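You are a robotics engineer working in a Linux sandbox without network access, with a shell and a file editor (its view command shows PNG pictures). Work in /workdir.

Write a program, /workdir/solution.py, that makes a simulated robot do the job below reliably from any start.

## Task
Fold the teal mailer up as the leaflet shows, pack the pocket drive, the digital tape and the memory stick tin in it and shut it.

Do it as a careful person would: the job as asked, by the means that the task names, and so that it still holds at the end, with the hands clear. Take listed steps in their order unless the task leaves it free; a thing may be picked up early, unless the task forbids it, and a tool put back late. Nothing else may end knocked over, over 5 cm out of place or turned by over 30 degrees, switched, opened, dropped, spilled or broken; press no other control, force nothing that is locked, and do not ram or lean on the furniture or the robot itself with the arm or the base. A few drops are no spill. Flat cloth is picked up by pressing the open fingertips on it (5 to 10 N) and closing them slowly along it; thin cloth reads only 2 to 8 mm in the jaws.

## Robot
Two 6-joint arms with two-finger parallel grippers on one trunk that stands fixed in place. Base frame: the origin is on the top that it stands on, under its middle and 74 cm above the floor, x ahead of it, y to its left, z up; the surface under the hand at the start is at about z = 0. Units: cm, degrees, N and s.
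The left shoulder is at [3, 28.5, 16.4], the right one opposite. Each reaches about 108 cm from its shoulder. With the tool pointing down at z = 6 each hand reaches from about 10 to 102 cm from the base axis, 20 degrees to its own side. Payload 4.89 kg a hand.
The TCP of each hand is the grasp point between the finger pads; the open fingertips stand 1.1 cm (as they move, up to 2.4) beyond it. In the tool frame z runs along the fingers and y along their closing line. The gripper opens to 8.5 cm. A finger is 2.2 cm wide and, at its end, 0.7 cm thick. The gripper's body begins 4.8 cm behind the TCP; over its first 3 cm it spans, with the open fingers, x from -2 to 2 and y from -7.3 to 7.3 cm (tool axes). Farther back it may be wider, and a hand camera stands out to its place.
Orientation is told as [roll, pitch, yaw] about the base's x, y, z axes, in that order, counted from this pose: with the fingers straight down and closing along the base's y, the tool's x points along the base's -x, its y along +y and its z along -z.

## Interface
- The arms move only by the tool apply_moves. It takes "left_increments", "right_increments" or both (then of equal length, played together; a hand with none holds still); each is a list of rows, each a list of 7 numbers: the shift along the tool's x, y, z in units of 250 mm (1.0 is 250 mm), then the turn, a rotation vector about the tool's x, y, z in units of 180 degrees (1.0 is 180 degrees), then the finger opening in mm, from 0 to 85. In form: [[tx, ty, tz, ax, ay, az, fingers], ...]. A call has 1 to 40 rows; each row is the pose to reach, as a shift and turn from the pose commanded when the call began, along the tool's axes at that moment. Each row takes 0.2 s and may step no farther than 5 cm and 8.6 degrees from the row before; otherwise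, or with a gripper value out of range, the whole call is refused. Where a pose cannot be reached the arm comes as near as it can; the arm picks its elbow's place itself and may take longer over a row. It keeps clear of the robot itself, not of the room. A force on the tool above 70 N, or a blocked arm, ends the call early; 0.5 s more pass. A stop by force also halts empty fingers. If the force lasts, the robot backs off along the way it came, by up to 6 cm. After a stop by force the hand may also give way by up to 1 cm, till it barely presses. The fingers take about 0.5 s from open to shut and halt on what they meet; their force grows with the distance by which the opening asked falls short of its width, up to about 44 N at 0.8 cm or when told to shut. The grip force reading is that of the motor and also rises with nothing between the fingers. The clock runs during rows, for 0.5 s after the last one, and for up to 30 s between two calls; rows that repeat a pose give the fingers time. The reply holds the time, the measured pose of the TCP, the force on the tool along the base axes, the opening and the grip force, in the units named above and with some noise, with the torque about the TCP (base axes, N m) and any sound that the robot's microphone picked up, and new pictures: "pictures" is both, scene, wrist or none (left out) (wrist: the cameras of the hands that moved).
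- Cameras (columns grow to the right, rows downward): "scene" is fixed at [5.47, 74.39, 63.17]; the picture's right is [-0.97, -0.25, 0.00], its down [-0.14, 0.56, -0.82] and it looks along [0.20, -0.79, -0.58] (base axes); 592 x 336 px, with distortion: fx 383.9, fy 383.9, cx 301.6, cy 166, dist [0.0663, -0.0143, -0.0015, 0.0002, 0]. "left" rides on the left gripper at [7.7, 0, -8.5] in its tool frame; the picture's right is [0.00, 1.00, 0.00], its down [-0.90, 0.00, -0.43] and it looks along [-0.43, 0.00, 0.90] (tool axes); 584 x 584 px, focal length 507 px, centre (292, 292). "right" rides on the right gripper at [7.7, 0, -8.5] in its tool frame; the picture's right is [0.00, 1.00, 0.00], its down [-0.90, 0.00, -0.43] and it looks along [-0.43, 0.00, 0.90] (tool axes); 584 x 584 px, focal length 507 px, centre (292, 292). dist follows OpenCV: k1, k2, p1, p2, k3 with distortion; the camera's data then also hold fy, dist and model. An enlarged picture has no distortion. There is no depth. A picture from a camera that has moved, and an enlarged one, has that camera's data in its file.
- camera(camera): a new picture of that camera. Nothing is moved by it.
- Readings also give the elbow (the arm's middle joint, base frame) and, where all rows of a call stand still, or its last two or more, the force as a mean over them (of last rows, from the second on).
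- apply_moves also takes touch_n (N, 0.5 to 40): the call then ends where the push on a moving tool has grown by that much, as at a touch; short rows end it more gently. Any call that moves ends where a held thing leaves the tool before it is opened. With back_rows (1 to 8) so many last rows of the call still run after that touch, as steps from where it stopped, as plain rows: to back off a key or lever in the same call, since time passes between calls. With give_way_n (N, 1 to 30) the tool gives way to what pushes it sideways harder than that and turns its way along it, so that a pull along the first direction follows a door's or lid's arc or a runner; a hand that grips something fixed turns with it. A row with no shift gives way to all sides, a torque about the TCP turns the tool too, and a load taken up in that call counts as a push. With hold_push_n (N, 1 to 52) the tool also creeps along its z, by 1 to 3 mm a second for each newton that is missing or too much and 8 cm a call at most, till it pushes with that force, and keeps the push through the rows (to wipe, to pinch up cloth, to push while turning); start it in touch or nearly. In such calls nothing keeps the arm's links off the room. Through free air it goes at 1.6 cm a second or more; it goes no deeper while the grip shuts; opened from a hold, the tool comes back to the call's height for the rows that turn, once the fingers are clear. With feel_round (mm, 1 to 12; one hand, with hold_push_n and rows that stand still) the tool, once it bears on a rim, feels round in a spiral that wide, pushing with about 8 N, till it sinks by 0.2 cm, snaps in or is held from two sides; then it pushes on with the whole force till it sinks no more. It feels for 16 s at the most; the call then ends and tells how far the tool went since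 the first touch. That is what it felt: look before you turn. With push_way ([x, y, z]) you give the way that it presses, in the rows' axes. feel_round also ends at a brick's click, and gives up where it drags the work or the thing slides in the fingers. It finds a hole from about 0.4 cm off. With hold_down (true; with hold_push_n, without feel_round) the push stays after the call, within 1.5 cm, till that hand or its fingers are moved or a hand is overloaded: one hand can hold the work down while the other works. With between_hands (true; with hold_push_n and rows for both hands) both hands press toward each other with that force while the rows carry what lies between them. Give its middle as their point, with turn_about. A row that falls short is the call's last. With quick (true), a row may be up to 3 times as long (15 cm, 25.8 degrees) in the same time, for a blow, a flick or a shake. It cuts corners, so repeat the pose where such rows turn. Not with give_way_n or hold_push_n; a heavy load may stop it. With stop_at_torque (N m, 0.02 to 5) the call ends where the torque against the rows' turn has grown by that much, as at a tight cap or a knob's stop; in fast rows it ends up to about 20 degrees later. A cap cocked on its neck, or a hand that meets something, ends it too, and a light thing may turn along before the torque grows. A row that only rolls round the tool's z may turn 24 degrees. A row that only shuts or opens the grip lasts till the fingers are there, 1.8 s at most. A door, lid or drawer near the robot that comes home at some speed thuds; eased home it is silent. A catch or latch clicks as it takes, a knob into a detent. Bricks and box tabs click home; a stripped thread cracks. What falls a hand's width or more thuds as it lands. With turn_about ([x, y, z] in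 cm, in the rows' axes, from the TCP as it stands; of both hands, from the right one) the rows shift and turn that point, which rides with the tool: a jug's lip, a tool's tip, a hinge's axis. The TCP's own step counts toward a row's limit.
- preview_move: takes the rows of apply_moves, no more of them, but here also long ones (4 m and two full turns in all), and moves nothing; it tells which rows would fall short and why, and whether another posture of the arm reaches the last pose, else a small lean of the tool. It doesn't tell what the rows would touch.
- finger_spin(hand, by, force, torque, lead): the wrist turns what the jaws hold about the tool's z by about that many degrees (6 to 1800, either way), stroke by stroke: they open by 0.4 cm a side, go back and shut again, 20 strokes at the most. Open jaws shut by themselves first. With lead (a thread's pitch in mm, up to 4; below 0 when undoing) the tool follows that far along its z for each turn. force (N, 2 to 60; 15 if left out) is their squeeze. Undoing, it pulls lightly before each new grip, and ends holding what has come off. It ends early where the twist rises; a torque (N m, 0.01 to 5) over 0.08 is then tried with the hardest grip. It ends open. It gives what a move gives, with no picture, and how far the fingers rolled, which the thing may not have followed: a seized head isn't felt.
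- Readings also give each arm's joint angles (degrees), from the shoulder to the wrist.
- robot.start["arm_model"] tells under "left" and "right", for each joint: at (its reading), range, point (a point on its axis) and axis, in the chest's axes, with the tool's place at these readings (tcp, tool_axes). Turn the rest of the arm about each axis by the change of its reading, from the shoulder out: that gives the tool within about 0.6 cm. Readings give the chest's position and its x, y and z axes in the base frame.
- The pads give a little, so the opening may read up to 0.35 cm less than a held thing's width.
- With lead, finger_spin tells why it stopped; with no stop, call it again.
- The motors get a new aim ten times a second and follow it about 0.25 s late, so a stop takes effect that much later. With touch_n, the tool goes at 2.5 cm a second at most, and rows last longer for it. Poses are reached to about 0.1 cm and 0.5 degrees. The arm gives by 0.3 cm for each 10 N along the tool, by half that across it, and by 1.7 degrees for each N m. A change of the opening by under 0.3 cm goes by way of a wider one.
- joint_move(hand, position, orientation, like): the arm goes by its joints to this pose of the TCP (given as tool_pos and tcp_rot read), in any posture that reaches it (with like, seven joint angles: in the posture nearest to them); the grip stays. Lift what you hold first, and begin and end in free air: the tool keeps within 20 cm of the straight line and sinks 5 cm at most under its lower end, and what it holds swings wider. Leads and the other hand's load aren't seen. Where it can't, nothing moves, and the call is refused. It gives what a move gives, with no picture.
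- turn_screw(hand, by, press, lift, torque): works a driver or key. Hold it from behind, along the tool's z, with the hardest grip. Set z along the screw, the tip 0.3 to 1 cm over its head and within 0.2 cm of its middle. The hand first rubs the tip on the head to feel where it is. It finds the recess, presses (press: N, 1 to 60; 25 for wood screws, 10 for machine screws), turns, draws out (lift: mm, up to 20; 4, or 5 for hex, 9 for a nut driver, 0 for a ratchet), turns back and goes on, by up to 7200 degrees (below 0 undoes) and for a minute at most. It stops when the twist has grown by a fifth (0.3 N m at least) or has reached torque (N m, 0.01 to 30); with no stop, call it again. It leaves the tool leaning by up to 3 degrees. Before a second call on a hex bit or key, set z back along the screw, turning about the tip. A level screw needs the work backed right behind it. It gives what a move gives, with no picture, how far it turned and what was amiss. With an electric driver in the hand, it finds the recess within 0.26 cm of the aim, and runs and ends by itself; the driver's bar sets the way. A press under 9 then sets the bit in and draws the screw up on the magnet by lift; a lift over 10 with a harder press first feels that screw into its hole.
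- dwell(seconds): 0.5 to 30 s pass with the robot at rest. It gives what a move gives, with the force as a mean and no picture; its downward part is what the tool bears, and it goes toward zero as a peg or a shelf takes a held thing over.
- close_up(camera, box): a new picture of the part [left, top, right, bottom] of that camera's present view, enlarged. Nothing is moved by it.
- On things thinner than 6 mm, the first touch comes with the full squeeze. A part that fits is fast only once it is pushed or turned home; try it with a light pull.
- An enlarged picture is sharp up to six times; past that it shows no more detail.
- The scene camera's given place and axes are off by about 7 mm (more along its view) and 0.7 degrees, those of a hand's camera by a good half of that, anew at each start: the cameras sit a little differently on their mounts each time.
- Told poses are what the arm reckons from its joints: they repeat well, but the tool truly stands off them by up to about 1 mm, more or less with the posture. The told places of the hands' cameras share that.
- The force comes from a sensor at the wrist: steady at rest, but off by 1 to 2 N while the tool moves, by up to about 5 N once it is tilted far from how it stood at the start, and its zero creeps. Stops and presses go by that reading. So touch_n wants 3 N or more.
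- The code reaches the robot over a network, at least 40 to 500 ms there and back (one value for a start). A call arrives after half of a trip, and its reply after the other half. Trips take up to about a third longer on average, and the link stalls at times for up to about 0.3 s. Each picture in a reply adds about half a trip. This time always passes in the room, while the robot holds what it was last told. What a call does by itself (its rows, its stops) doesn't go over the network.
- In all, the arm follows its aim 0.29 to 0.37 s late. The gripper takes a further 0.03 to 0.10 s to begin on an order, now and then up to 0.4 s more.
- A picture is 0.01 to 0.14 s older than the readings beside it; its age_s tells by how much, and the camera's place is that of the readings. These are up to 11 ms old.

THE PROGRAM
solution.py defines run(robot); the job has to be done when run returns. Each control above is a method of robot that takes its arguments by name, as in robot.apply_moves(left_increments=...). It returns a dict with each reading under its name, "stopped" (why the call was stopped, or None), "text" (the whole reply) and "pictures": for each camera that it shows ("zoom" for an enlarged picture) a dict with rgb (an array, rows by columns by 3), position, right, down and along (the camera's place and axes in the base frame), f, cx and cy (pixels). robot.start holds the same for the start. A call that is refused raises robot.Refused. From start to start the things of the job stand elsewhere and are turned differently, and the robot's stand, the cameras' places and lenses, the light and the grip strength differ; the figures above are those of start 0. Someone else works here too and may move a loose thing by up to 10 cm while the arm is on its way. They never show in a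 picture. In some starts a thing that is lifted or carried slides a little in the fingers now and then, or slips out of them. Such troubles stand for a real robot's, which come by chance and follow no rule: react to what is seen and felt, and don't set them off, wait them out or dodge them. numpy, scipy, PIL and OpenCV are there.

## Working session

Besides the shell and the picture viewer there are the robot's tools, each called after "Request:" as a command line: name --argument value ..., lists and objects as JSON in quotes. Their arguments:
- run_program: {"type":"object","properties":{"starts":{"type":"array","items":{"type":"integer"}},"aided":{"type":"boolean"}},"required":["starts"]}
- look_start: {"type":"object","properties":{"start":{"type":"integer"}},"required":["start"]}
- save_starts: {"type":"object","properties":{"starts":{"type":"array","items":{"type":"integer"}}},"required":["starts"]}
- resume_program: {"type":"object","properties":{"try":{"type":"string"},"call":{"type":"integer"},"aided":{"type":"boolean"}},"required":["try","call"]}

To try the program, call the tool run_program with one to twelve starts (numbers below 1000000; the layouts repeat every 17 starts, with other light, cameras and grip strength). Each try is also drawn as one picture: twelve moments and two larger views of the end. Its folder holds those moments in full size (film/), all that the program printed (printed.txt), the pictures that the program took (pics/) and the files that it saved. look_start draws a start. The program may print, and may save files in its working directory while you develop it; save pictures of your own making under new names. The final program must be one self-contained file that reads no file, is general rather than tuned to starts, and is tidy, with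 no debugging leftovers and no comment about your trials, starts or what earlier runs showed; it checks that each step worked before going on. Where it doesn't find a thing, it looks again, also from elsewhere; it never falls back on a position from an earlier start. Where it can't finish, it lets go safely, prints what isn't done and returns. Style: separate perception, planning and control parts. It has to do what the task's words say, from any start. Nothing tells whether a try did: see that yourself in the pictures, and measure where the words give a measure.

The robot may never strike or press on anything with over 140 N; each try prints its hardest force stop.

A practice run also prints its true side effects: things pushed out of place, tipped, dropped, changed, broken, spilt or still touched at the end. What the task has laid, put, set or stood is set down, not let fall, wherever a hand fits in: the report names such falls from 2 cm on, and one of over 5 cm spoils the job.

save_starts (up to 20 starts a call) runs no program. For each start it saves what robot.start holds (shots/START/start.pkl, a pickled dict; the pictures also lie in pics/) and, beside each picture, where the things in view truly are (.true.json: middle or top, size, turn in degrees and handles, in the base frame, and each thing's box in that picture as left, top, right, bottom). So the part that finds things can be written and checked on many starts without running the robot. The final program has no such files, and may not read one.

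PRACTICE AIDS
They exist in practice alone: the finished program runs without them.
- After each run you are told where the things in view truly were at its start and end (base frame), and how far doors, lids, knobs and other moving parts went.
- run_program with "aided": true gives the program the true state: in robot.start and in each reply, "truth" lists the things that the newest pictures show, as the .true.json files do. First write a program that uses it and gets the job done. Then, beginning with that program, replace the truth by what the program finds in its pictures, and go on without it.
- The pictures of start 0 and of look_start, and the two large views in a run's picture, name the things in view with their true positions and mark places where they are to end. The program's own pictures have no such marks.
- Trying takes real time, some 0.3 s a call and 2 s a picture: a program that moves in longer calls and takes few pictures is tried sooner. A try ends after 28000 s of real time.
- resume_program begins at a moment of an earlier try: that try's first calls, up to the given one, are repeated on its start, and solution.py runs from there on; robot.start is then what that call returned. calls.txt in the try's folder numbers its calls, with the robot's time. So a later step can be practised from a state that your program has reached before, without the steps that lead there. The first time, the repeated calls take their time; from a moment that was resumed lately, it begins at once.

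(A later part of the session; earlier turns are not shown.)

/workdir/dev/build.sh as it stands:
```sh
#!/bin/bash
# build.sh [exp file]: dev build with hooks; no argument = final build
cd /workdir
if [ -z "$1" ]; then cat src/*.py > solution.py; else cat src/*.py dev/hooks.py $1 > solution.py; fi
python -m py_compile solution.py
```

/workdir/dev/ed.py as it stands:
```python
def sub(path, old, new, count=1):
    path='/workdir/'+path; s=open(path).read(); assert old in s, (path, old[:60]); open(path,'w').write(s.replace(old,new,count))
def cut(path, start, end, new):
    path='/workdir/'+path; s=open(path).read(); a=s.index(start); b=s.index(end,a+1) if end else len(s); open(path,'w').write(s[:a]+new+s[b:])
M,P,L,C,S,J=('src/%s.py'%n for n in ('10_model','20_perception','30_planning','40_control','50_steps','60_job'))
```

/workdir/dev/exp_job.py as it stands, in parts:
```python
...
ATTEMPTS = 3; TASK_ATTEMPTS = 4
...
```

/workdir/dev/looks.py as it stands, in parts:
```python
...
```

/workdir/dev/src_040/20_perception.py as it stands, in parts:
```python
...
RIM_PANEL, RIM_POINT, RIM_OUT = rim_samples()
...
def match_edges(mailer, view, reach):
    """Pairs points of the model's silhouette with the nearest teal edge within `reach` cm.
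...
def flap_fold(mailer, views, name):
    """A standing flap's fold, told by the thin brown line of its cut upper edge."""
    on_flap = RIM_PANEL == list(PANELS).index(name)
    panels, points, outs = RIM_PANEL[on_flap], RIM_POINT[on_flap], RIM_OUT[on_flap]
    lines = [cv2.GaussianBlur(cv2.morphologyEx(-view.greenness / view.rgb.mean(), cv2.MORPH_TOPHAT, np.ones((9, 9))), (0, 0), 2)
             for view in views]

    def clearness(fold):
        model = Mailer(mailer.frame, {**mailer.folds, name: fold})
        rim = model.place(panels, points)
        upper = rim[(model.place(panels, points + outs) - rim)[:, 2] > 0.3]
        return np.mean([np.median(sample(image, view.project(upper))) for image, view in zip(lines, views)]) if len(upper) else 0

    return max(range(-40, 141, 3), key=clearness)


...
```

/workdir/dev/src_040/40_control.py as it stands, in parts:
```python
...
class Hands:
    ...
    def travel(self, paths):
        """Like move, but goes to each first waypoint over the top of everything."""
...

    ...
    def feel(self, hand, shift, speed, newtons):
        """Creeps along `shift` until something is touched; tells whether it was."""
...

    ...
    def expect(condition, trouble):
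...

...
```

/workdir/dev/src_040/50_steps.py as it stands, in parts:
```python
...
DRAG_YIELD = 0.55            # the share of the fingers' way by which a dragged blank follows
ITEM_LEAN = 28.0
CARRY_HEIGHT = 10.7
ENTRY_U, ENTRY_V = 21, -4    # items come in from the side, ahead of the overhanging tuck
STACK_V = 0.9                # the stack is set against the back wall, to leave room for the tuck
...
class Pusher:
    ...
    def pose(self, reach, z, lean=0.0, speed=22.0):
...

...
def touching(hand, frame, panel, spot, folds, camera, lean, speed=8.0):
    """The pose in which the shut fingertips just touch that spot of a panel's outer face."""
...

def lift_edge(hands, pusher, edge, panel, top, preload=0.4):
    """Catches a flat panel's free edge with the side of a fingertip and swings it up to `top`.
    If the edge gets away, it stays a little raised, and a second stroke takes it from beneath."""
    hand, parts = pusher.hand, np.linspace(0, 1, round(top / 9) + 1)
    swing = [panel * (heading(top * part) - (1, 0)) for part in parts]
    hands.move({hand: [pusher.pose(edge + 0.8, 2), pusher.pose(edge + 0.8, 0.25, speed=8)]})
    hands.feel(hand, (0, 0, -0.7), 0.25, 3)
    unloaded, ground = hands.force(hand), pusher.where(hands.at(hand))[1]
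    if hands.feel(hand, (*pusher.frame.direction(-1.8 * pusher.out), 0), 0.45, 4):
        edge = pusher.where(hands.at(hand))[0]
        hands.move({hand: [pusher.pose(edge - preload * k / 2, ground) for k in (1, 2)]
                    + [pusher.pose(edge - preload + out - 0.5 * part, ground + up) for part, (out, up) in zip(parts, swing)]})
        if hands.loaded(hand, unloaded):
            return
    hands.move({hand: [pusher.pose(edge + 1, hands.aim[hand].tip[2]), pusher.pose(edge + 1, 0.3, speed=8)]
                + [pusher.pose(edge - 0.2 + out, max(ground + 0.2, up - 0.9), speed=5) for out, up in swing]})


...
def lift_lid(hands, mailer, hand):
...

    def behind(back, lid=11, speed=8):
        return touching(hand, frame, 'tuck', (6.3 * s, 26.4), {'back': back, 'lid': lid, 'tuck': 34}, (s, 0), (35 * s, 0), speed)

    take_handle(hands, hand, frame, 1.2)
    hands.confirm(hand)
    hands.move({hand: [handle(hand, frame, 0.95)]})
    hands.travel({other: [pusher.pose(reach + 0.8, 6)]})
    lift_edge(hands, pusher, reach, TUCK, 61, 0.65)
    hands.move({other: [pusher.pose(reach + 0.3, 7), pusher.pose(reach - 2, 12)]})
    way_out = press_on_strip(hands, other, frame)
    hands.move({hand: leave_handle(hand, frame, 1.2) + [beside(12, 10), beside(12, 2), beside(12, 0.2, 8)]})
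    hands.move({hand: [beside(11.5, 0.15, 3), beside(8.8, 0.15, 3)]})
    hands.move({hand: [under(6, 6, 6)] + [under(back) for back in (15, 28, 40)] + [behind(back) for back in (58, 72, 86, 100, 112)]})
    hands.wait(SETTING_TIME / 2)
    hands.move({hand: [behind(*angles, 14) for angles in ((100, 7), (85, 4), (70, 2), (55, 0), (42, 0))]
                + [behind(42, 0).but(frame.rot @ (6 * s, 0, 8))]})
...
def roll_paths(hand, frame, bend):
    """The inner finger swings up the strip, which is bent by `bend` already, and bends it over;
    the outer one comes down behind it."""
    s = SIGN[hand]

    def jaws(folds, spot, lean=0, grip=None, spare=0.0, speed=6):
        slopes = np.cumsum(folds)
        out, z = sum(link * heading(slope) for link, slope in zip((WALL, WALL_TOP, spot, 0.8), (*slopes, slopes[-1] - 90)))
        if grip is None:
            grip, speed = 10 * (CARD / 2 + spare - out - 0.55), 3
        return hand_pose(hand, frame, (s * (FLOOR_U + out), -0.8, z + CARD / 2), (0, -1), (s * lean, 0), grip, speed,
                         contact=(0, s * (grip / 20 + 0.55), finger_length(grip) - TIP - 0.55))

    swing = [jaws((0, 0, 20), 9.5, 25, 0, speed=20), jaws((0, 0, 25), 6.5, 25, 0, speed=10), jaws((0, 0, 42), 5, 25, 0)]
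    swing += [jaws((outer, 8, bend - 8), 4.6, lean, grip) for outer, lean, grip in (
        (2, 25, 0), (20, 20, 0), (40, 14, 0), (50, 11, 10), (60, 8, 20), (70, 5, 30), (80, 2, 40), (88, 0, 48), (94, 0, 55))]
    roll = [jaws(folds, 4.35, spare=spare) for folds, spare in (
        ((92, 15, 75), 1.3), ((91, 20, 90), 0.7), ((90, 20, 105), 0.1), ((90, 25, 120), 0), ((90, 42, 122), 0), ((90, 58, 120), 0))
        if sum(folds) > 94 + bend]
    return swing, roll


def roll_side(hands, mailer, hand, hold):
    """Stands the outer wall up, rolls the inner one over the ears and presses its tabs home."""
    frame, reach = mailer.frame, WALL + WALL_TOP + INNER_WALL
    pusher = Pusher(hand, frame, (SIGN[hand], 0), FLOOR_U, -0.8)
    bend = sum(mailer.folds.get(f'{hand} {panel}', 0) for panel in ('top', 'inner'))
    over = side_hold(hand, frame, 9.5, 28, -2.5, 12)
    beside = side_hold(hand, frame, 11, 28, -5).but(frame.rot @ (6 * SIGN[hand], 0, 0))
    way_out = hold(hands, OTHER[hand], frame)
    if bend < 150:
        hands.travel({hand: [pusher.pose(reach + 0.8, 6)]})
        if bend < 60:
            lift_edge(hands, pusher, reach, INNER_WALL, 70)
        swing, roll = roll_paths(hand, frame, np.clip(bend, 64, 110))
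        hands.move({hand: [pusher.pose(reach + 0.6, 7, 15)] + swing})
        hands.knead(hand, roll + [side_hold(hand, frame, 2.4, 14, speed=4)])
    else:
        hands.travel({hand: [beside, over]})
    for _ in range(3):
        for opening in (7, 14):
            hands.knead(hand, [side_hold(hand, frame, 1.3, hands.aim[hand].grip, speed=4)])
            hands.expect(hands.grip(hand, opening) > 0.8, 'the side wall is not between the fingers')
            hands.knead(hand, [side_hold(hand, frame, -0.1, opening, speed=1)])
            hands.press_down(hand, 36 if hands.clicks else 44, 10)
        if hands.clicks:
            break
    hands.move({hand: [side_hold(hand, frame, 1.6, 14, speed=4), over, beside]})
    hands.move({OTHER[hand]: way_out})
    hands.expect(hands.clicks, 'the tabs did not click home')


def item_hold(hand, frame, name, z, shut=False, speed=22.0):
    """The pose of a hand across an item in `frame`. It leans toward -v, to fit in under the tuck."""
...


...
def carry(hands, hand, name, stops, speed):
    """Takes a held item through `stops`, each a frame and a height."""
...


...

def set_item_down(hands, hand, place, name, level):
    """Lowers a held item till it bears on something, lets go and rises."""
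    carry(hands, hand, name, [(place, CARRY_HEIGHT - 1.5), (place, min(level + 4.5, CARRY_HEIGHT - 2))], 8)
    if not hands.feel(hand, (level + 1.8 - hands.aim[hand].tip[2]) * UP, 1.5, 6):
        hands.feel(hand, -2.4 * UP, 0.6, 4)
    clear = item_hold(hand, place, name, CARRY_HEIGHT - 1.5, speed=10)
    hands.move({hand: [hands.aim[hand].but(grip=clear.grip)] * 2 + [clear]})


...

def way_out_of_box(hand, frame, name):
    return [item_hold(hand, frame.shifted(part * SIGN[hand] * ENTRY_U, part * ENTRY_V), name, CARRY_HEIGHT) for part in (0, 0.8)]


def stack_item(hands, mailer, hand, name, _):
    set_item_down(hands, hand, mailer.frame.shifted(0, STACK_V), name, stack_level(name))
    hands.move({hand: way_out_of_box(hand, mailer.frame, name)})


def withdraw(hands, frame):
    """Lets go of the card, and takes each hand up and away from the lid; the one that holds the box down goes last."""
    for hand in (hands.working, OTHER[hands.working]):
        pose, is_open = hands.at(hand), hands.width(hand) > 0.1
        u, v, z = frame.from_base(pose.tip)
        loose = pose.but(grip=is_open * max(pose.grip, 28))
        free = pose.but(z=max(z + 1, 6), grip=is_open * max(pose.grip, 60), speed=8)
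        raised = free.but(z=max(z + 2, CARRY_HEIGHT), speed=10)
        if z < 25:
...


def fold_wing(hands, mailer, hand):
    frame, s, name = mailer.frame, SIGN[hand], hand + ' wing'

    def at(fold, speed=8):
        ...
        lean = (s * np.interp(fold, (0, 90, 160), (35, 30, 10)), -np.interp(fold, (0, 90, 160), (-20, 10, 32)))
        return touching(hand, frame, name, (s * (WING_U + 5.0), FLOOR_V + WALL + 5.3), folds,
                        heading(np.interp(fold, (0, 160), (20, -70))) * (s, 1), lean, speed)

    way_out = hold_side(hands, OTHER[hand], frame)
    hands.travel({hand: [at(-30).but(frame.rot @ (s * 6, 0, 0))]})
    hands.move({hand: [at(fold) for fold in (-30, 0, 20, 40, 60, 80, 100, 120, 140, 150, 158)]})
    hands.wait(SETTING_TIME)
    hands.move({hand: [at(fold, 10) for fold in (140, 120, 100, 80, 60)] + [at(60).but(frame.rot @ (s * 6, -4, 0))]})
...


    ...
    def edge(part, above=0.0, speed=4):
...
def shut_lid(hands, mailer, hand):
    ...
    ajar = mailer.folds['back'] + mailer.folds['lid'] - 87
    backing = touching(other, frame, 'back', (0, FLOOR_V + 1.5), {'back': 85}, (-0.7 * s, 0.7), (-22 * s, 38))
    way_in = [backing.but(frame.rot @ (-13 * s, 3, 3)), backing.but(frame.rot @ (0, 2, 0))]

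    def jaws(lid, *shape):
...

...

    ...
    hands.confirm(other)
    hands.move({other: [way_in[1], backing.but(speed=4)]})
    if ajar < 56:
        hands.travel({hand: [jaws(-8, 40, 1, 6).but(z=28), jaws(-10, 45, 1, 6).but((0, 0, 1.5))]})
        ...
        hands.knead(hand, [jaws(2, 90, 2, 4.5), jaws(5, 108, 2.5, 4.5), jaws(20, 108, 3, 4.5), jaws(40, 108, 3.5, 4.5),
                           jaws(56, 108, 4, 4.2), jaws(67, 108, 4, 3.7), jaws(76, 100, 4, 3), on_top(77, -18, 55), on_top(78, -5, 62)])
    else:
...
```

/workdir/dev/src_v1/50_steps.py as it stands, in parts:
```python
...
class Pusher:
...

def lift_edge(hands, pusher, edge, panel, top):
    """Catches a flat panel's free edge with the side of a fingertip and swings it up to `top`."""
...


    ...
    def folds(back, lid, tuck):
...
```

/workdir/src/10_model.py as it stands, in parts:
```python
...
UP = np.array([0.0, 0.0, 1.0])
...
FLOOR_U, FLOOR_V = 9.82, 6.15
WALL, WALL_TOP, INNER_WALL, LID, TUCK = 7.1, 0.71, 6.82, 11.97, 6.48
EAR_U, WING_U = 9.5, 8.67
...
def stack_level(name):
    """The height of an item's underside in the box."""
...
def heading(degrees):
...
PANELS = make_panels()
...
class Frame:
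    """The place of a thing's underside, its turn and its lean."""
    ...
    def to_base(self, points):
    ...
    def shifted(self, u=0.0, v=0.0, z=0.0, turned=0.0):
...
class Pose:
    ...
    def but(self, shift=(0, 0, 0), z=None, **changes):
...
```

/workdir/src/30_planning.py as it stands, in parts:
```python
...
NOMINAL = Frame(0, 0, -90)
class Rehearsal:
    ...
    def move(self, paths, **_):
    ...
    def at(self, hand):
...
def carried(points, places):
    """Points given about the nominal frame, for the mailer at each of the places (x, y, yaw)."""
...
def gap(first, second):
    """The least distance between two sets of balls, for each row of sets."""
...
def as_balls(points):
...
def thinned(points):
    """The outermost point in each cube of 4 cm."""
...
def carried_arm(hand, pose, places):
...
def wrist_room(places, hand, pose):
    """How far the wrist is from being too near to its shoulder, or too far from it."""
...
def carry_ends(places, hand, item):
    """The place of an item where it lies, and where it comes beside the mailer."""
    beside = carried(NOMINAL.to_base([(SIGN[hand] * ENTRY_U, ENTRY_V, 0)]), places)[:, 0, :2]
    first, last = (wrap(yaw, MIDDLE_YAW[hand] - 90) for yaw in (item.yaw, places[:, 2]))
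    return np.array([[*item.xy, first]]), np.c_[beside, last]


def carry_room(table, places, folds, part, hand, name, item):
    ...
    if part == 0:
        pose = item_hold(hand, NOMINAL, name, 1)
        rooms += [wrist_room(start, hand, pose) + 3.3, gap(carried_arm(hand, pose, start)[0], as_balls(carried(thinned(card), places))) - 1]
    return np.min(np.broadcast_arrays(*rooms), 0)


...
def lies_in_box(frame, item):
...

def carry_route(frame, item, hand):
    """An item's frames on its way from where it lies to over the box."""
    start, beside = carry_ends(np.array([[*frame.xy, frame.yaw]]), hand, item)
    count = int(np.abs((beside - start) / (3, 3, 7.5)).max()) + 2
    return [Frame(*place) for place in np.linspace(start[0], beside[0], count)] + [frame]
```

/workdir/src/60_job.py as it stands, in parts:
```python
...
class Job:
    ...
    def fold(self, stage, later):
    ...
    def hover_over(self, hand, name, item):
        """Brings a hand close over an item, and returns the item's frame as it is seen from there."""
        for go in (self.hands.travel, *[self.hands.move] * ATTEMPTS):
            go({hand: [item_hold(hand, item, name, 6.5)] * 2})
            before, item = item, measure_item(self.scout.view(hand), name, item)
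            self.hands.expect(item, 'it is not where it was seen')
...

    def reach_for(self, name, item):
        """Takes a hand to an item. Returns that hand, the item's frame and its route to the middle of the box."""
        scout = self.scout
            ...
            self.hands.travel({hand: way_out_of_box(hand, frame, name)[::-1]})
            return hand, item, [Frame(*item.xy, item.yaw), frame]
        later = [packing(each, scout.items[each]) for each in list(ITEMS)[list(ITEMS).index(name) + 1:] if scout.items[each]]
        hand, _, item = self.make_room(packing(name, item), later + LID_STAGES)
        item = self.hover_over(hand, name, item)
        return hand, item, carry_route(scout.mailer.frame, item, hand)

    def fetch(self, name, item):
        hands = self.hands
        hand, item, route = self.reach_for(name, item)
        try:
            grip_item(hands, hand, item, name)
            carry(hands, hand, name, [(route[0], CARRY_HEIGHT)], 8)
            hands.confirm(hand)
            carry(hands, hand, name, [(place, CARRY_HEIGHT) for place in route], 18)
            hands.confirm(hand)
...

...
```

```bash
cd /workdir && cat > tmp/e1.py <<'EOF'
import sys; sys.path.insert(0,'/workdir/dev')
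from ed import *
# 1 wing check
sub(P,'''    """A standing flap's fold, told by the thin brown line of its cut upper edge."""
    on_flap = RIM_PANEL == list(PANELS).index(name)
    panels, points, outs = RIM_PANEL[on_flap], RIM_POINT[on_flap], RIM_OUT[on_flap]
''','''    """A standing flap's fold. Where its rim hardly shows in the silhouettes, the thin brown line of its cut edge tells."""
    number, (_, out, crease, _) = list(PANELS).index(name), PANELS[name]
    matched = [match_edges(mailer, view, 0.4)[:2] for view in views]
    if sum(np.sum((panels == number) & (points @ out > crease + 0.2)) for panels, points in matched) >= 8:
        return mailer.folds[name]
    panels, points, outs = (values[RIM_PANEL == number] for values in (RIM_PANEL, RIM_POINT, RIM_OUT))
''')
# 2 wing sweep
sub(S,'''        return touching(hand, frame, name, (s * (WING_U + 5.0), FLOOR_V + WALL + 5.3), folds,
                        heading(np.interp(fold, (0, 160), (20, -70))) * (s, 1), lean, speed)
''','''        spot = (s * (WING_U + 5.0), FLOOR_V + WALL + np.interp(fold, (50, 100), (4.5, 5.3)))
        return touching(hand, frame, name, spot, folds, heading(np.interp(fold, (0, 60), (-20, -70))) * (s, 1), lean, speed)
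''')
sub(S,'''    hands.move({hand: [at(fold) for fold in (-30, 0, 20, 40, 60, 80, 100, 120, 140, 150, 158)]})
''','''    stopped = hands.move({hand: [at(fold) for fold in (-30, 0, 20, 40, 60, 80, 100, 120, 140, 150, 158)]})
    hands.expect(not stopped, 'the box gave way')
''')
# 3 lid
sub(S,'''{'back': 85}, (-0.7 * s, 0.7), (-22 * s, 38))
''','''{'back': 85}, (-0.7 * s, 0.7), (-22 * s, 38))
''')
sub(S,'''    hands.move({other: [way_in[1], backing.but(speed=4)]})
    if ajar < 56:''','''    hands.move({other: [way_in[1], backing.but(frame.rot @ (0, -0.45, 0), speed=4)]})
    if mailer.folds['tuck'] < 75:''')
sub(S,'jaws(56, 108, 4, 4.2), jaws(67, 108, 4, 3.7)','jaws(56, 108, 4, 4.3), jaws(67, 110, 4, 3.9)')
# 4 roll
sub(S,'''(50, 11, 10), (60, 8, 20), (70, 5, 30), (80, 2, 40), (88, 0, 48), (94, 0, 55))]''','''(50, 11, 10), (60, 8, 22), (70, 5, 35), (80, 2, 48), (88, 0, 58), (94, 0, 66))]''')
sub(S,'''((92, 15, 75), 1.3), ((91, 20, 90), 0.7), ((90, 20, 105), 0.1)''','''((92, 15, 75), 2.6), ((91, 20, 90), 2.2), ((90, 20, 105), 0.3)''')
sub(S,'lift_edge(hands, pusher, reach, INNER_WALL, 70)','lift_edge(hands, pusher, reach, INNER_WALL, 64)')
# 5 edge
sub(S,'def lift_edge(hands, pusher, edge, panel, top, preload=0.4):','def lift_edge(hands, pusher, edge, panel, top):')
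sub(S,'lift_edge(hands, pusher, reach, TUCK, 61, 0.65)','lift_edge(hands, pusher, reach, TUCK, 61)')
sub(S,'''0), 0.45, 4):''','''0), 0.45, 6):''')
sub(S,'''[pusher.pose(edge - preload * k / 2, ground) for k in (1, 2)]
                    + [pusher.pose(edge - preload + out - 0.5 * part, ground + up)''','''[pusher.pose(edge - EDGE_PRELOAD * k / 2, ground) for k in (1, 2)]
                    + [pusher.pose(edge - EDGE_PRELOAD + out - 0.3 * part, ground + up)''')
sub(S,'pusher.pose(edge - 0.2 + out, max','pusher.pose(edge - EDGE_PRELOAD + out, max')
sub(S,'''ITEM_LEAN = 28.0
''','''EDGE_PRELOAD = 0.6           # a fingertip aims this far into an edge, to hold it by friction
ITEM_LEAN = 28.0
LIFT_SLANT = 5.0             # items rise aslant, out from under an arm's shoulder
''')
# 6 slanted lift
cut(S,'def set_item_down','def way_out_of_box','''def set_item_down(hands, hand, name, level, way_out):
    """Lowers a held item till it bears on something, lets go and leaves."""
    if not hands.feel(hand, (level + 1.8 - hands.aim[hand].tip[2]) * UP, 1.5, 6):
        hands.feel(hand, -2.4 * UP, 0.6, 4)
    hands.move({hand: [hands.aim[hand].but(grip=way_out[0].grip)] * 2 + way_out})


def put_back(hands, hand, name, route, level):
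    nearest = np.argmin([np.linalg.norm(place.to_base(z * UP) - hands.at(hand).tip) for place, z in route])
    carry(hands, hand, name, route[nearest::-1], 12)
    set_item_down(hands, hand, name, level, [item_hold(hand, place, name, z, speed=10) for place, z in route[:2]])


''')
cut(S,'def stack_item','def withdraw','''def stack_item(hands, mailer, hand, name, _):
    place, level = mailer.frame.shifted(0, STACK_V), stack_level(name)
    carry(hands, hand, name, [(place, CARRY_HEIGHT - 1.5), (place, level + 4.5)], 8)
    set_item_down(hands, hand, name, level,
                  [item_hold(hand, place, name, CARRY_HEIGHT - 1.5, speed=10)] + way_out_of_box(hand, mailer.frame, name))


''')
sub(L,'''    """The place of an item where it lies, and where it comes beside the mailer."""''','''    """The place of an item once it is lifted, and where it comes beside the mailer."""''')
sub(L,'return np.array([[*item.xy, first]]), np.c_[beside, last]','return np.array([[*item.shifted(v=-LIFT_SLANT).xy, first]]), np.c_[beside, last]')
sub(L,'''        pose = item_hold(hand, NOMINAL, name, 1)
        rooms += [wrist_room(start, hand, pose) + 3.3, gap(carried_arm(hand, pose, start)[0], as_balls(carried(thinned(card), places))) - 1]
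''','''        pose, lying = item_hold(hand, NOMINAL, name, 1), np.array([[*item.xy, item.yaw]])
        rooms += [wrist_room(lying, hand, pose) + 3.3,
                  gap(carried_arm(hand, pose, lying)[0], as_balls(carried(thinned(card), places))) - 1]
''')
cut(L,'def carry_route',None,'''def carry_route(frame, item, hand):
    """An item's frames and heights, from just above where it lies to over the box."""
    lying = Frame(*item.xy, item.yaw)
    start, beside = carry_ends(np.array([[*frame.xy, frame.yaw]]), hand, item)
    count = int(np.abs((beside - start) / (3, 3, 7.5)).max()) + 2
    between = [lying] if lies_in_box(frame, item) else [Frame(*place) for place in np.linspace(start[0], beside[0], count)]
    return [(lying, item.z + 3.5)] + [(place, CARRY_HEIGHT) for place in between + [frame]]


''')
sub(J,'''        for go in (self.hands.travel, *[self.hands.move] * ATTEMPTS):
            go({hand: [item_hold(hand, item, name, 6.5)] * 2})
''','''        self.hands.travel({hand: [item_hold(hand, item.shifted(v=-LIFT_SLANT), name, 13)]})
        for _ in range(ATTEMPTS):
            self.hands.move({hand: [item_hold(hand, item, name, 6.5)] * 2})
''')
sub(J,'''        """Takes a hand to an item. Returns that hand, the item's frame and its route to the middle of the box."""''','''        """Takes a hand to an item. Returns that hand and the item's frame."""''')
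sub(J,'return hand, item, [Frame(*item.xy, item.yaw), frame]','return hand, item')
sub(J,'''        item = self.hover_over(hand, name, item)
        return hand, item, carry_route(scout.mailer.frame, item, hand)
''','''        return hand, self.hover_over(hand, name, item)
''')
sub(J,'''        hand, item, route = self.reach_for(name, item)
''','''        hand, item = self.reach_for(name, item)
        route = carry_route(self.scout.mailer.frame, item, hand)
''')
sub(J,'carry(hands, hand, name, [(route[0], CARRY_HEIGHT)], 8)','carry(hands, hand, name, route[:2], 8)')
sub(J,'carry(hands, hand, name, [(place, CARRY_HEIGHT) for place in route], 18)','carry(hands, hand, name, route[2:], 18)')
EOF
python tmp/e1.py && dev/build.sh dev/exp_job.py && cat dev/plan_test.py dev/chk.py && ls runs 2>/dev/null | tail -3; ls
```

```text
import sys; sys.path.insert(0,'dev')
from data import *
import os
def table_of(d):
    vs,mounts=survey_views(d); m,xy,yaw=pickle.load(open(d+'/cal.pkl','rb'))
    for h in HANDS: mounts[h][:]=m[h]
    M=Mailer(Frame(*xy,yaw),{}); its=[Frame(*vs[-1].truth[n]['centre'][:2],vs[-1].truth[n]['yaw']+90) for n in ITEMS]
    return Table(vs,M,its),M,its
def stage(tb,M,st,later):
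    route=None; t=time.time(); after={**M.folds,**st.folds}
    try:
        hand,route=(None,None) if room_in_place(tb,M,st).max()>ENOUGH_ROOM else plan_move(tb,M,st,later)
        F=route[-1] if route else M.frame; var=st.variants[room_in_place(tb,M.moved(F),st).argmax()]
        r=room_in_place(tb,M.moved(F),st).max()
        txt=f"{[v for v in var if isinstance(v,(str,int))]} room {r:.1f}"
        if route:
            P=np.array([[*f.xy,f.yaw] for f in route]); txt+=f" by {hand} to {F.xy} {wrap(F.yaw):.0f} card {card_room(tb,P,[M.folds]).min():.1f}"+(f" hand {hand_room(tb,P,hand,handle(hand,NOMINAL)).min():.1f}" if hand else '')
    except Failure as e: txt=str(e); F=M.frame
    if route or os.environ.get('V'): print('  ',st.name,txt,f'{time.time()-t:.0f}s')
    return Mailer(F,after)
if __name__=='__main__':
  for d in [d for d in SURVEYS if not sys.argv[1:] or d.split('start')[-1] in sys.argv[1:]]:
    tb,M,its=table_of(d); print(d[-11:],M.frame.xy,round(M.frame.yaw)); ALL=TRAY_STAGES+LID_STAGES
    for k,st in enumerate(ALL):
        if st is LID_STAGES[0]:
            ps=[packing(n,it) for n,it in zip(ITEMS,its)]; os.environ['V']='1'
            for j,p in enumerate(ps): M=stage(tb,M,p,ps[j+1:]+LID_STAGES)
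            os.environ['V']=''
        M=stage(tb,M,st,ALL[k+1:])
"""fold checks on all looks of a run: just before and after each ear / wing stage"""
import sys; sys.path.insert(0,'dev')
from looks import *
ALL=TRAY_STAGES+LID_STAGES
for d in sorted(glob.glob(f'runs/{sys.argv[1]}_*')):
    out=[]
    for n,vs,M in looks(d):
        T=true_mailer(vs[0]).folds
        if T.get('left inner',0)>70 and T.get('tuck',0)<45 and T.get('lid',0)<30:
            base={}
            for st in TRAY_STAGES: base.update(st.folds)
            for w in ('left wing','right wing'):
                if w=='right wing' and T['left wing']<50: continue
                if w=='left wing' and T['right wing']>50: continue
                b=dict(base,**({'left wing':94} if w=='right wing' else {}))
                m=track_mailer(vs,Mailer(M.frame,b),{w:94}); out.append('%s %.0f:%.0f/%d'%(w[0],T[w],m.folds[w],flap_fold(m,vs,w)))
        elif T.get('back',0)>70 and T.get('right outer',0)<5 and T.get('right inner',0)<5 and len(sys.argv)>2:
            out.append(' '.join('%.0f:%d'%(T[k],flap_fold(M,vs,k)) for k in PANELS if 'ear' in k and abs(T[k]-flap_fold(M,vs,k))>7))
    print(d[-7:],' | '.join(out))
040_start39
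040_start42
040_start43
__pycache__
dev
pics
runs
shots
solution.py
src
start0
tmp
```

```bash
cd /workdir && (timeout 550 python dev/plan_test.py 0 5 8 13 > tmp/pt.txt 2>&1 &) ; timeout 550 python dev/chk.py 040 e 2>&1 | cut -c1-260; sleep 5; cat tmp/pt.txt
```

```text
tart132  |  |  | 
start28  |  |  |  | l 0:-1/0 | l 0:-0/0 | l 0:-1/0 | l 0:-1/0 | l 95:95/95 | r 1:93/-28 | r 94:94/93
start29  |  |  |  | l 0:94/-13 | l 0:94/-13 | l 0:96/-13 | l 0:93/-13 | l 0:92/-10 | l 0:94/-10 | l 0:92/110 | l 0:95/-10 | l 97:96/96 | r 1:95/-7 | l 97:97/96 | r 1:96/-16 | l 101:101/100 | r 1:96/-4 | l 101:100/100 | r 1:96/-1 | l 101:101/101 | r 1:94/-7 | l
start31  |  |  |  | l 0:-1/0 | l 0:-1/0 | l 0:-1/0 | l 0:-1/0 | l 96:95/95 | r 1:93/95 | r 96:95/94
start32  |  |  |  |  | l 0:94/-1 | l 0:93/-1 | l 0:93/113 | l 0:93/-1 | l 96:95/94 | r 1:95/2 | r 97:95/95
start33  |  |  |  | l 0:-2/-1 | l 0:-1/-1 | l 0:-1/-1 | l 0:-2/-1 | l 98:99/98 | r 1:97/2 | r 93:93/92
start38  |  |  |  | l 0:-0/0 | l 0:-0/0 | l 0:-0/0 | l 0:-0/0 | l 96:96/95 | r 1:91/92 | r 95:94/94
start39  |  |  |  | l 0:93/-1 | l 0:94/-1 | l 0:93/-1 | l 0:93/-1 | l 0:93/-1 | l 0:93/-1 | l 0:93/-1 | l 0:93/-1 | l 0:93/2 | l 96:95/94 | r 1:97/14 | r 97:97/101
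start42  |  |  |  | l 0:90/-1 | l 0:91/-1 | l 0:91/-1 | l 0:91/-1 | l 34:96/137 | l 34:94/35 | l 95:94/94 | r 1:89/5 | l 94:95/94 | r 1:99/104 | l 94:94/137 | r 13:94/14 | r 96:95/101
start43  |  |  |  | l 0:-3/-3 | l 0:-0/0 | l 0:-1/0 | l 0:92/-13 | l 0:92/-13 | l 0:94/-28 | l 0:94/-28 | l 0:97/113 | l 0:93/-28 | l 96:96/95 | r 1:93/2 | l 96:96/95 | r 1:92/2 | l 100:100/100 | r 1:96/-1 | l 100:100/99 | r 1:95/-1 | l 101:101/100 | r 1:94/-1
```

```bash
cd /workdir && sleep 120; cat tmp/pt.txt; pgrep -f plan_test
```

```text
/032_start0 [22.08 10.39] 161
   lid up ['left'] room 0.5 by left to [22.   1.5] -84 card 0.6 hand -0.5 4s
   left ears ['left', False] room 2.3 by left to [37.   7.5] -96 card 2.3 hand 2.6 7s
   left side wall ['left'] room 2.6 by left to [32.5 -1.5] -96 card 3.0 hand 12.8 8s
   pocket drive ['right', 'pocket drive'] room 1.9 by left to [34.  9.] -84 card 3.5 hand 10.4 48s
   digital tape ['right', 'digital tape'] room 4.2 0s
   memory stick tin ['right', 'memory stick tin'] room 5.9 0s
032_start13 [17.7   6.22] 133
   lid up ['left'] room 1.2 by right to [20.5 10.5] -114 card 1.6 hand 1.0 3s
   back wall ['right'] room 1.5 by left to [23.5  3. ] -126 card 2.1 hand 2.0 4s
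   right ears ['right', True] room 1.6 by left to [31. 12.] -90 card 1.6 hand 6.2 4s
   left side wall ['left'] room 2.6 by left to [23.5 -4.5] -108 card 1.6 hand 5.1 5s
   pocket drive ['right', 'pocket drive'] room 2.1 by left to [31.   7.5] -90 card 4.8 hand 5.1 35s
   digital tape ['right', 'digital tape'] room 2.2 0s
   memory stick tin ['right', 'memory stick tin'] room 4.1 0s
/032_start5 [17.75 -5.69] -59
   front wall ['right', -3, -1] room 1.5 by None to [ 19. -15.] -84 card 1.5 14s
   lid up ['left'] room 0.6 by left to [ 22. -12.] -54 card 1.5 hand 1.6 2s
   back wall ['right'] room 1.8 by left to [25.  -7.5] -102 card 3.0 hand 2.7 4s
   right ears ['right', True] room 1.2 by left to [38.5 -1.5] -96 card 2.9 hand 5.7 4s
   left side wall ['left'] room 2.5 by left to [ 38.5 -12. ] -90 card 3.3 hand 14.2 5s
   pocket drive ['left', 'pocket drive'] room 2.3 0s
   digital tape ['left', 'digital tape'] room 4.1 0s
   memory stick tin ['left', 'memory stick tin'] room 6.0 0s
   lid ['right'] room 2.7 by left to [ 26.5 -12. ] -90 card 6.2 hand 8.5 7s
/032_start8 [ 15.91 -12.81] -79
   front wall ['right', -6, -1] room 1.1 by None to [ 17.5 -16.5] -78 card 1.1 7s
   lid up ['left'] room 0.5 by left to [ 22. -12.] -54 card 0.5 hand 1.3 2s
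   back wall ['right'] room 1.9 by left to [ 28.  -10.5] -108 card 1.7 hand 2.7 3s
   right ears ['right', True] room 1.2 by left to [38.5 -1.5] -96 card 2.0 hand 9.7 3s
   left side wall ['left'] room 2.1 by left to [ 37. -12.] -90 card 3.0 hand 12.1 4s
   pocket drive ['left', 'pocket drive'] room 2.5 0s
   digital tape ['left', 'digital tape'] room 5.2 0s
   memory stick tin ['left', 'memory stick tin'] room 6.0 0s
   lid ['right'] room 1.9 by left to [ 28. -12.] -84 card 7.3 hand 10.1 7s
```

Request:
run_program --starts '[34,35,36,37,40,41,44,50,55,56,59,149]' --aided true

```text
start 34: the program ran to its end; ended at 841 s after 304 calls; force stops 0; side effects: none; picture: runs/041_start34/film.png
truly, at the start (base frame, cm): teal mailer middle [21.9, 10.4, 0.2], turned 161.0 degrees; pocket drive middle [56.3, -11.6, 1.3], turned 145.0 degrees; teal mailer inside top [21.8, 10.0, 0.3], turned 161.0 degrees; digital tape middle [51.3, -18.6, 1.3], turned 145.0 degrees; memory stick tin middle [46.5, -25.5, 1.4], turned 145.0 degrees; outgoing tray middle [51.3, -18.6, 0.5], turned 145.0 degrees; orange t-shirt middle [36.0, -47.3, 4.0], its own corners (two of the hem, then the upper outer ends) [[30.6, -41.3, 0.7], [37.2, -45.4, 0.6], [30.2, -55.4, 0.6], [36.9, -37.8, 0.8]], the middle of its top edge [38.7, -57.5, 0.7], 17% lying open; teal mailer left front ear middle [36.7, 15.4, 0.2], turned to -0.0 degrees (shut 90.0, open 0.0); teal mailer left inner wall middle [41.9, 3.5, 0.2], turned to 0.0 degrees (shut 90.0, open 0.0); teal mailer left wall top middle [38.3, 4.7, 0.2], turned to 0.0 degrees (shut 90.0, open 0.0); shirt basket middle [34.6, -47.4, 3.0], turned 135.0 degrees; teal mailer left outer wall middle [34.6, 6.0, 0.2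], turned to 0.0 degrees (shut 90.0, open 0.0); teal mailer front wall middle [25.1, 19.6, 0.2], turned to 0.0 degrees (shut 90.0, open 0.0)
truly, at the end (base frame, cm): teal mailer left wall top middle [32.9, 18.5, 7.3], turned to 88.6 degrees (shut 90.0, open 0.0); teal mailer right wall top middle [34.8, -0.4, 7.3], turned to 82.7 degrees (shut 90.0, open 0.0); teal mailer left lid wing middle [33.1, 17.6, 4.4], turned to 91.6 degrees (shut 90.0, open 0.0); teal mailer left outer wall middle [32.9, 18.9, 3.7], turned to 89.6 degrees (shut 90.0, open 0.0); teal mailer left inner wall middle [33.0, 18.1, 3.8], turned to 90.8 degrees (shut 90.0, open 0.0); teal mailer lid middle [33.9, 9.1, 7.1], turned to 90.7 degrees (shut 90.0, open 0.0); teal mailer right lid wing middle [34.8, 0.6, 4.4], turned to 93.9 degrees (shut 90.0, open 0.0); teal mailer right outer wall middle [34.8, -0.8, 3.7], turned to 89.7 degrees (shut 90.0, open 0.0); teal mailer right inner wall middle [34.8, 0.0, 3.8], turned to 96.7 degrees (shut 90.0, open 0.0); teal mailer back wall middle [39.9, 9.6, 3.7], turned to 91.1 degrees (shut 90.0, open 0.0)
truly, parts that move: teal mailer left front ear turns from 90 (shut) to 0 (open) degrees: -0 at the start, -53.9 to 148.9 on the way, 89.5 at the end; teal mailer left inner wall turns from 90 (shut) to 0 (open) degrees: 0 at the start, -0.2 to 135.6 on the way, 90.8 at the end; teal mailer left wall top turns from 90 (shut) to 0 (open) degrees: 0 at the start, -0.9 to 91.7 on the way, 88.6 at the end; teal mailer left outer wall turns from 90 (shut) to 0 (open) degrees: 0 at the start, -0.1 to 90.4 on the way, 89.6 at the end; teal mailer front wall turns from 90 (shut) to 0 (open) degrees: 0 at the start, 0 to 155.4 on the way, 89.2 at the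 end; teal mailer left lid wing turns from 90 (shut) to 0 (open) degrees: 0 at the start, 0 to 158.3 on the way, 91.6 at the end; teal mailer lid turns from 90 (shut) to 0 (open) degrees: -0 at the start, -3.1 to 90.7 on the way, 90.7 at the end; teal mailer tuck flap turns from 90 (shut) to 0 (open) degrees: -0 at the start, -0 to 119 on the way, 89 at the end
The mailer is packed and shut.

start 35: the program ran to its end; ended at 816 s after 329 calls; force stops 0; side effects: none; picture: runs/041_start35/film.png
truly, at the start (base frame, cm): teal mailer middle [16.7, -6.2, 0.2], turned -73.0 degrees; teal mailer inside top [17.1, -6.1, 0.3], turned -73.0 degrees; digital tape middle [17.3, 28.2, 1.3], turned -89.0 degrees; memory stick tin middle [25.7, 28.4, 1.4], turned -89.0 degrees; leaflet middle [62.0, -9.8, 13.3], turned -92.0 degrees; teal mailer tuck flap middle [44.0, 2.0, 0.2], turned to -0.0 degrees (shut 90.0, open 0.0); orange t-shirt middle [48.0, 38.9, 4.0], its own corners (two of the hem, then the upper outer ends) [[47.6, 30.8, 0.7], [45.7, 38.4, 0.6], [57.8, 40.5, 0.6], [40.7, 32.8, 0.8]], the middle of its top edge [53.3, 48.1, 0.7], 17% lying open; teal mailer lid middle [35.2, -0.7, 0.2], turned to -0.0 degrees (shut 90.0, open 0.0); shirt basket middle [49.0, 38.0, 3.0], turned -90.0 degrees; teal mailer left lid wing middle [32.0, 10.2, 0.2], turned to 0.0 degrees (shut 90.0, open 0.0); teal mailer right lid wing middle [38.5, -11.5, 0.2], turned to 0.0 degrees (shut 90.0, open 0.0); teal mailer back wall middle [26.1, -3.4, 0.2], turned to -0.0 degrees (shut 90.0, open 0.0); teal mailer left back ear middle [22.4, 8.3, 0.2], turned to 0.0 degrees (shut 90.0, open 0.0); teal mailer right back ear middle [29.4, -15.2, 0.2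], turned to 0.0 degrees (shut 90.0, open 0.0); teal mailer left outer wall middle [12.9, 6.6, 0.2], turned to 0.0 degrees (shut 90.0, open 0.0); teal mailer right outer wall middle [20.6, -19.0, 0.2], turned to 0.0 degrees (shut 90.0, open 0.0)
truly, at the end (base frame, cm): teal mailer right wall top middle [26.2, -21.5, 7.3], turned to 82.9 degrees (shut 90.0, open 0.0); teal mailer left wall top middle [26.2, -2.5, 7.3], turned to 87.9 degrees (shut 90.0, open 0.0); teal mailer lid middle [26.2, -12.0, 7.1], turned to 89.9 degrees (shut 90.0, open 0.0); teal mailer right lid wing middle [26.2, -20.6, 4.5], turned to 91.4 degrees (shut 90.0, open 0.0); teal mailer right inner wall middle [26.2, -21.1, 3.8], turned to 96.5 degrees (shut 90.0, open 0.0); teal mailer right outer wall middle [26.2, -21.8, 3.7], turned to 89.7 degrees (shut 90.0, open 0.0); teal mailer left lid wing middle [26.3, -3.3, 4.5], turned to 89.9 degrees (shut 90.0, open 0.0); teal mailer left outer wall middle [26.2, -2.1, 3.7], turned to 89.6 degrees (shut 90.0, open 0.0); teal mailer left inner wall middle [26.2, -2.9, 3.8], turned to 91.5 degrees (shut 90.0, open 0.0); teal mailer tuck flap middle [20.3, -12.0, 3.8], turned to 89.8 degrees (shut 90.0, open 0.0); teal mailer back wall middle [32.3, -12.0, 3.7], turned to 91.1 degrees (shut 90.0, open 0.0); teal mailer front wall middle [20.0, -12.0, 3.7], turned to 89.2 degrees (shut 90.0, open 0.0)
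truly, parts that move: teal mailer tuck flap turns from 90 (shut) to 0 (open) degrees: -0 at the start, -0 to 114 on the way, 89.8 at the end; teal mailer lid turns from 90 (shut) to 0 (open) degrees: -0 at the start, -3.1 to 89.9 on the way, 89.9 at the end; teal mailer left lid wing turns from 90 (shut) to 0 (open) degrees: 0 at the start, 0 to 156.2 on the way, 89.9 at the end; teal mailer right lid wing turns from 90 (shut) to 0 (open) degrees: 0 at the start, 0 to 158.6 on the way, 91.4 at the end; teal mailer back wall turns from 90 (shut) to 0 (open) degrees: -0 at the start, -0 to 150.9 on the way, 91.1 at the end; teal mailer left back ear turns from 90 (shut) to 0 (open) degrees: 0 at the start, -38.2 to 144 on the way, 89.5 at the end; teal mailer right back ear turns from 90 (shut) to 0 (open) degrees: 0 at the start, -38.2 to 142.3 on the way, 89.5 at the end; teal mailer left outer wall turns from 90 (shut) to 0 (open) degrees: 0 at the start, 0 to 90.4 on the way, 89.6 at the end
The mailer is packed and shut.

start 36: the program ran to its end; ended at 838 s after 299 calls; force stops 0; side effects: none; picture: runs/041_start36/film.png
truly, at the start (base frame, cm): teal mailer middle [28.4, 5.2, 0.2], turned 122.0 degrees; pocket drive middle [58.5, -13.4, 1.3], turned 133.0 degrees; teal mailer inside top [28.1, 5.0, 0.3], turned 122.0 degrees; digital tape middle [52.3, -19.3, 1.3], turned 133.0 degrees; memory stick tin middle [46.2, -25.1, 1.4], turned 133.0 degrees; outgoing tray middle [52.3, -19.3, 0.5], turned 133.0 degrees; teal mailer left front ear middle [43.0, 0.0, 0.2], turned to -0.0 degrees (shut 90.0, open 0.0); orange t-shirt middle [36.0, -47.3, 4.0], its own corners (two of the hem, then the upper outer ends) [[30.6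, -41.3, 0.7], [37.2, -45.4, 0.6], [30.2, -55.4, 0.6], [36.9, -37.8, 0.8]], the middle of its top edge [38.7, -57.5, 0.7], 17% lying open; teal mailer front wall middle [36.6, 10.4, 0.2], turned to 0.0 degrees (shut 90.0, open 0.0); shirt basket middle [34.6, -47.4, 3.0], turned 135.0 degrees; teal mailer left outer wall middle [35.5, -6.1, 0.2], turned to 0.0 degrees (shut 90.0, open 0.0); teal mailer left wall top middle [37.6, -9.4, 0.2], turned to 0.0 degrees (shut 90.0, open 0.0); teal mailer left inner wall middle [39.7, -12.6, 0.2], turned to 0.0 degrees (shut 90.0, open 0.0); teal mailer right front ear middle [30.0, 20.7, 0.2], turned to -0.0 degrees (shut 90.0, open 0.0)
truly, at the end (base frame, cm): teal mailer middle [33.6, 5.7, 0.2], turned -85.0 degrees; teal mailer left wall top middle [32.8, 15.2, 7.3], turned to 90.0 degrees (shut 90.0, open 0.0); teal mailer right wall top middle [34.4, -3.7, 7.3], turned to 86.2 degrees (shut 90.0, open 0.0); teal mailer left lid wing middle [33.0, 14.3, 4.4], turned to 92.5 degrees (shut 90.0, open 0.0); teal mailer right lid wing middle [34.4, -2.7, 4.4], turned to 94.4 degrees (shut 90.0, open 0.0); teal mailer left outer wall middle [32.8, 15.6, 3.7], turned to 89.6 degrees (shut 90.0, open 0.0); teal mailer right outer wall middle [34.4, -4.1, 3.7], turned to 89.6 degrees (shut 90.0, open 0.0); teal mailer left inner wall middle [32.9, 14.9, 3.8], turned to 89.4 degrees (shut 90.0, open 0.0); teal mailer right inner wall middle [34.3, -3.4, 3.8], turned to 93.2 degrees (shut 90.0, open 0.0); teal mailer lid middle [33.6, 5.7, 7.1], turned to 90.8 degrees (shut 90.0, open 0.0)
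truly, parts that move: teal mailer left front ear turns from 90 (shut) to 0 (open) degrees: -0 at the start, -51 to 152.1 on the way, 89.5 at the end; teal mailer front wall turns from 90 (shut) to 0 (open) degrees: 0 at the start, -0.1 to 154.7 on the way, 89.2 at the end; teal mailer left outer wall turns from 90 (shut) to 0 (open) degrees: 0 at the start, -0.1 to 90.4 on the way, 89.6 at the end; teal mailer left wall top turns from 90 (shut) to 0 (open) degrees: 0 at the start, -0.9 to 92.9 on the way, 90 at the end; teal mailer left inner wall turns from 90 (shut) to 0 (open) degrees: 0 at the start, -0.2 to 133.5 on the way, 89.4 at the end; teal mailer right front ear turns from 90 (shut) to 0 (open) degrees: -0 at the start, -51 to 150.3 on the way, 89.5 at the end; teal mailer right outer wall turns from 90 (shut) to 0 (open) degrees: 0 at the start, 0 to 90.4 on the way, 89.6 at the end; teal mailer left back ear turns from 90 (shut) to 0 (open) degrees: 0 at the start, -43.7 to 143.7 on the way, 89.5 at the end
The mailer is packed and shut.

start 37: the program ran to its end; ended at 889 s after 325 calls; force stops 0; side effects: none; picture: runs/041_start37/film.png
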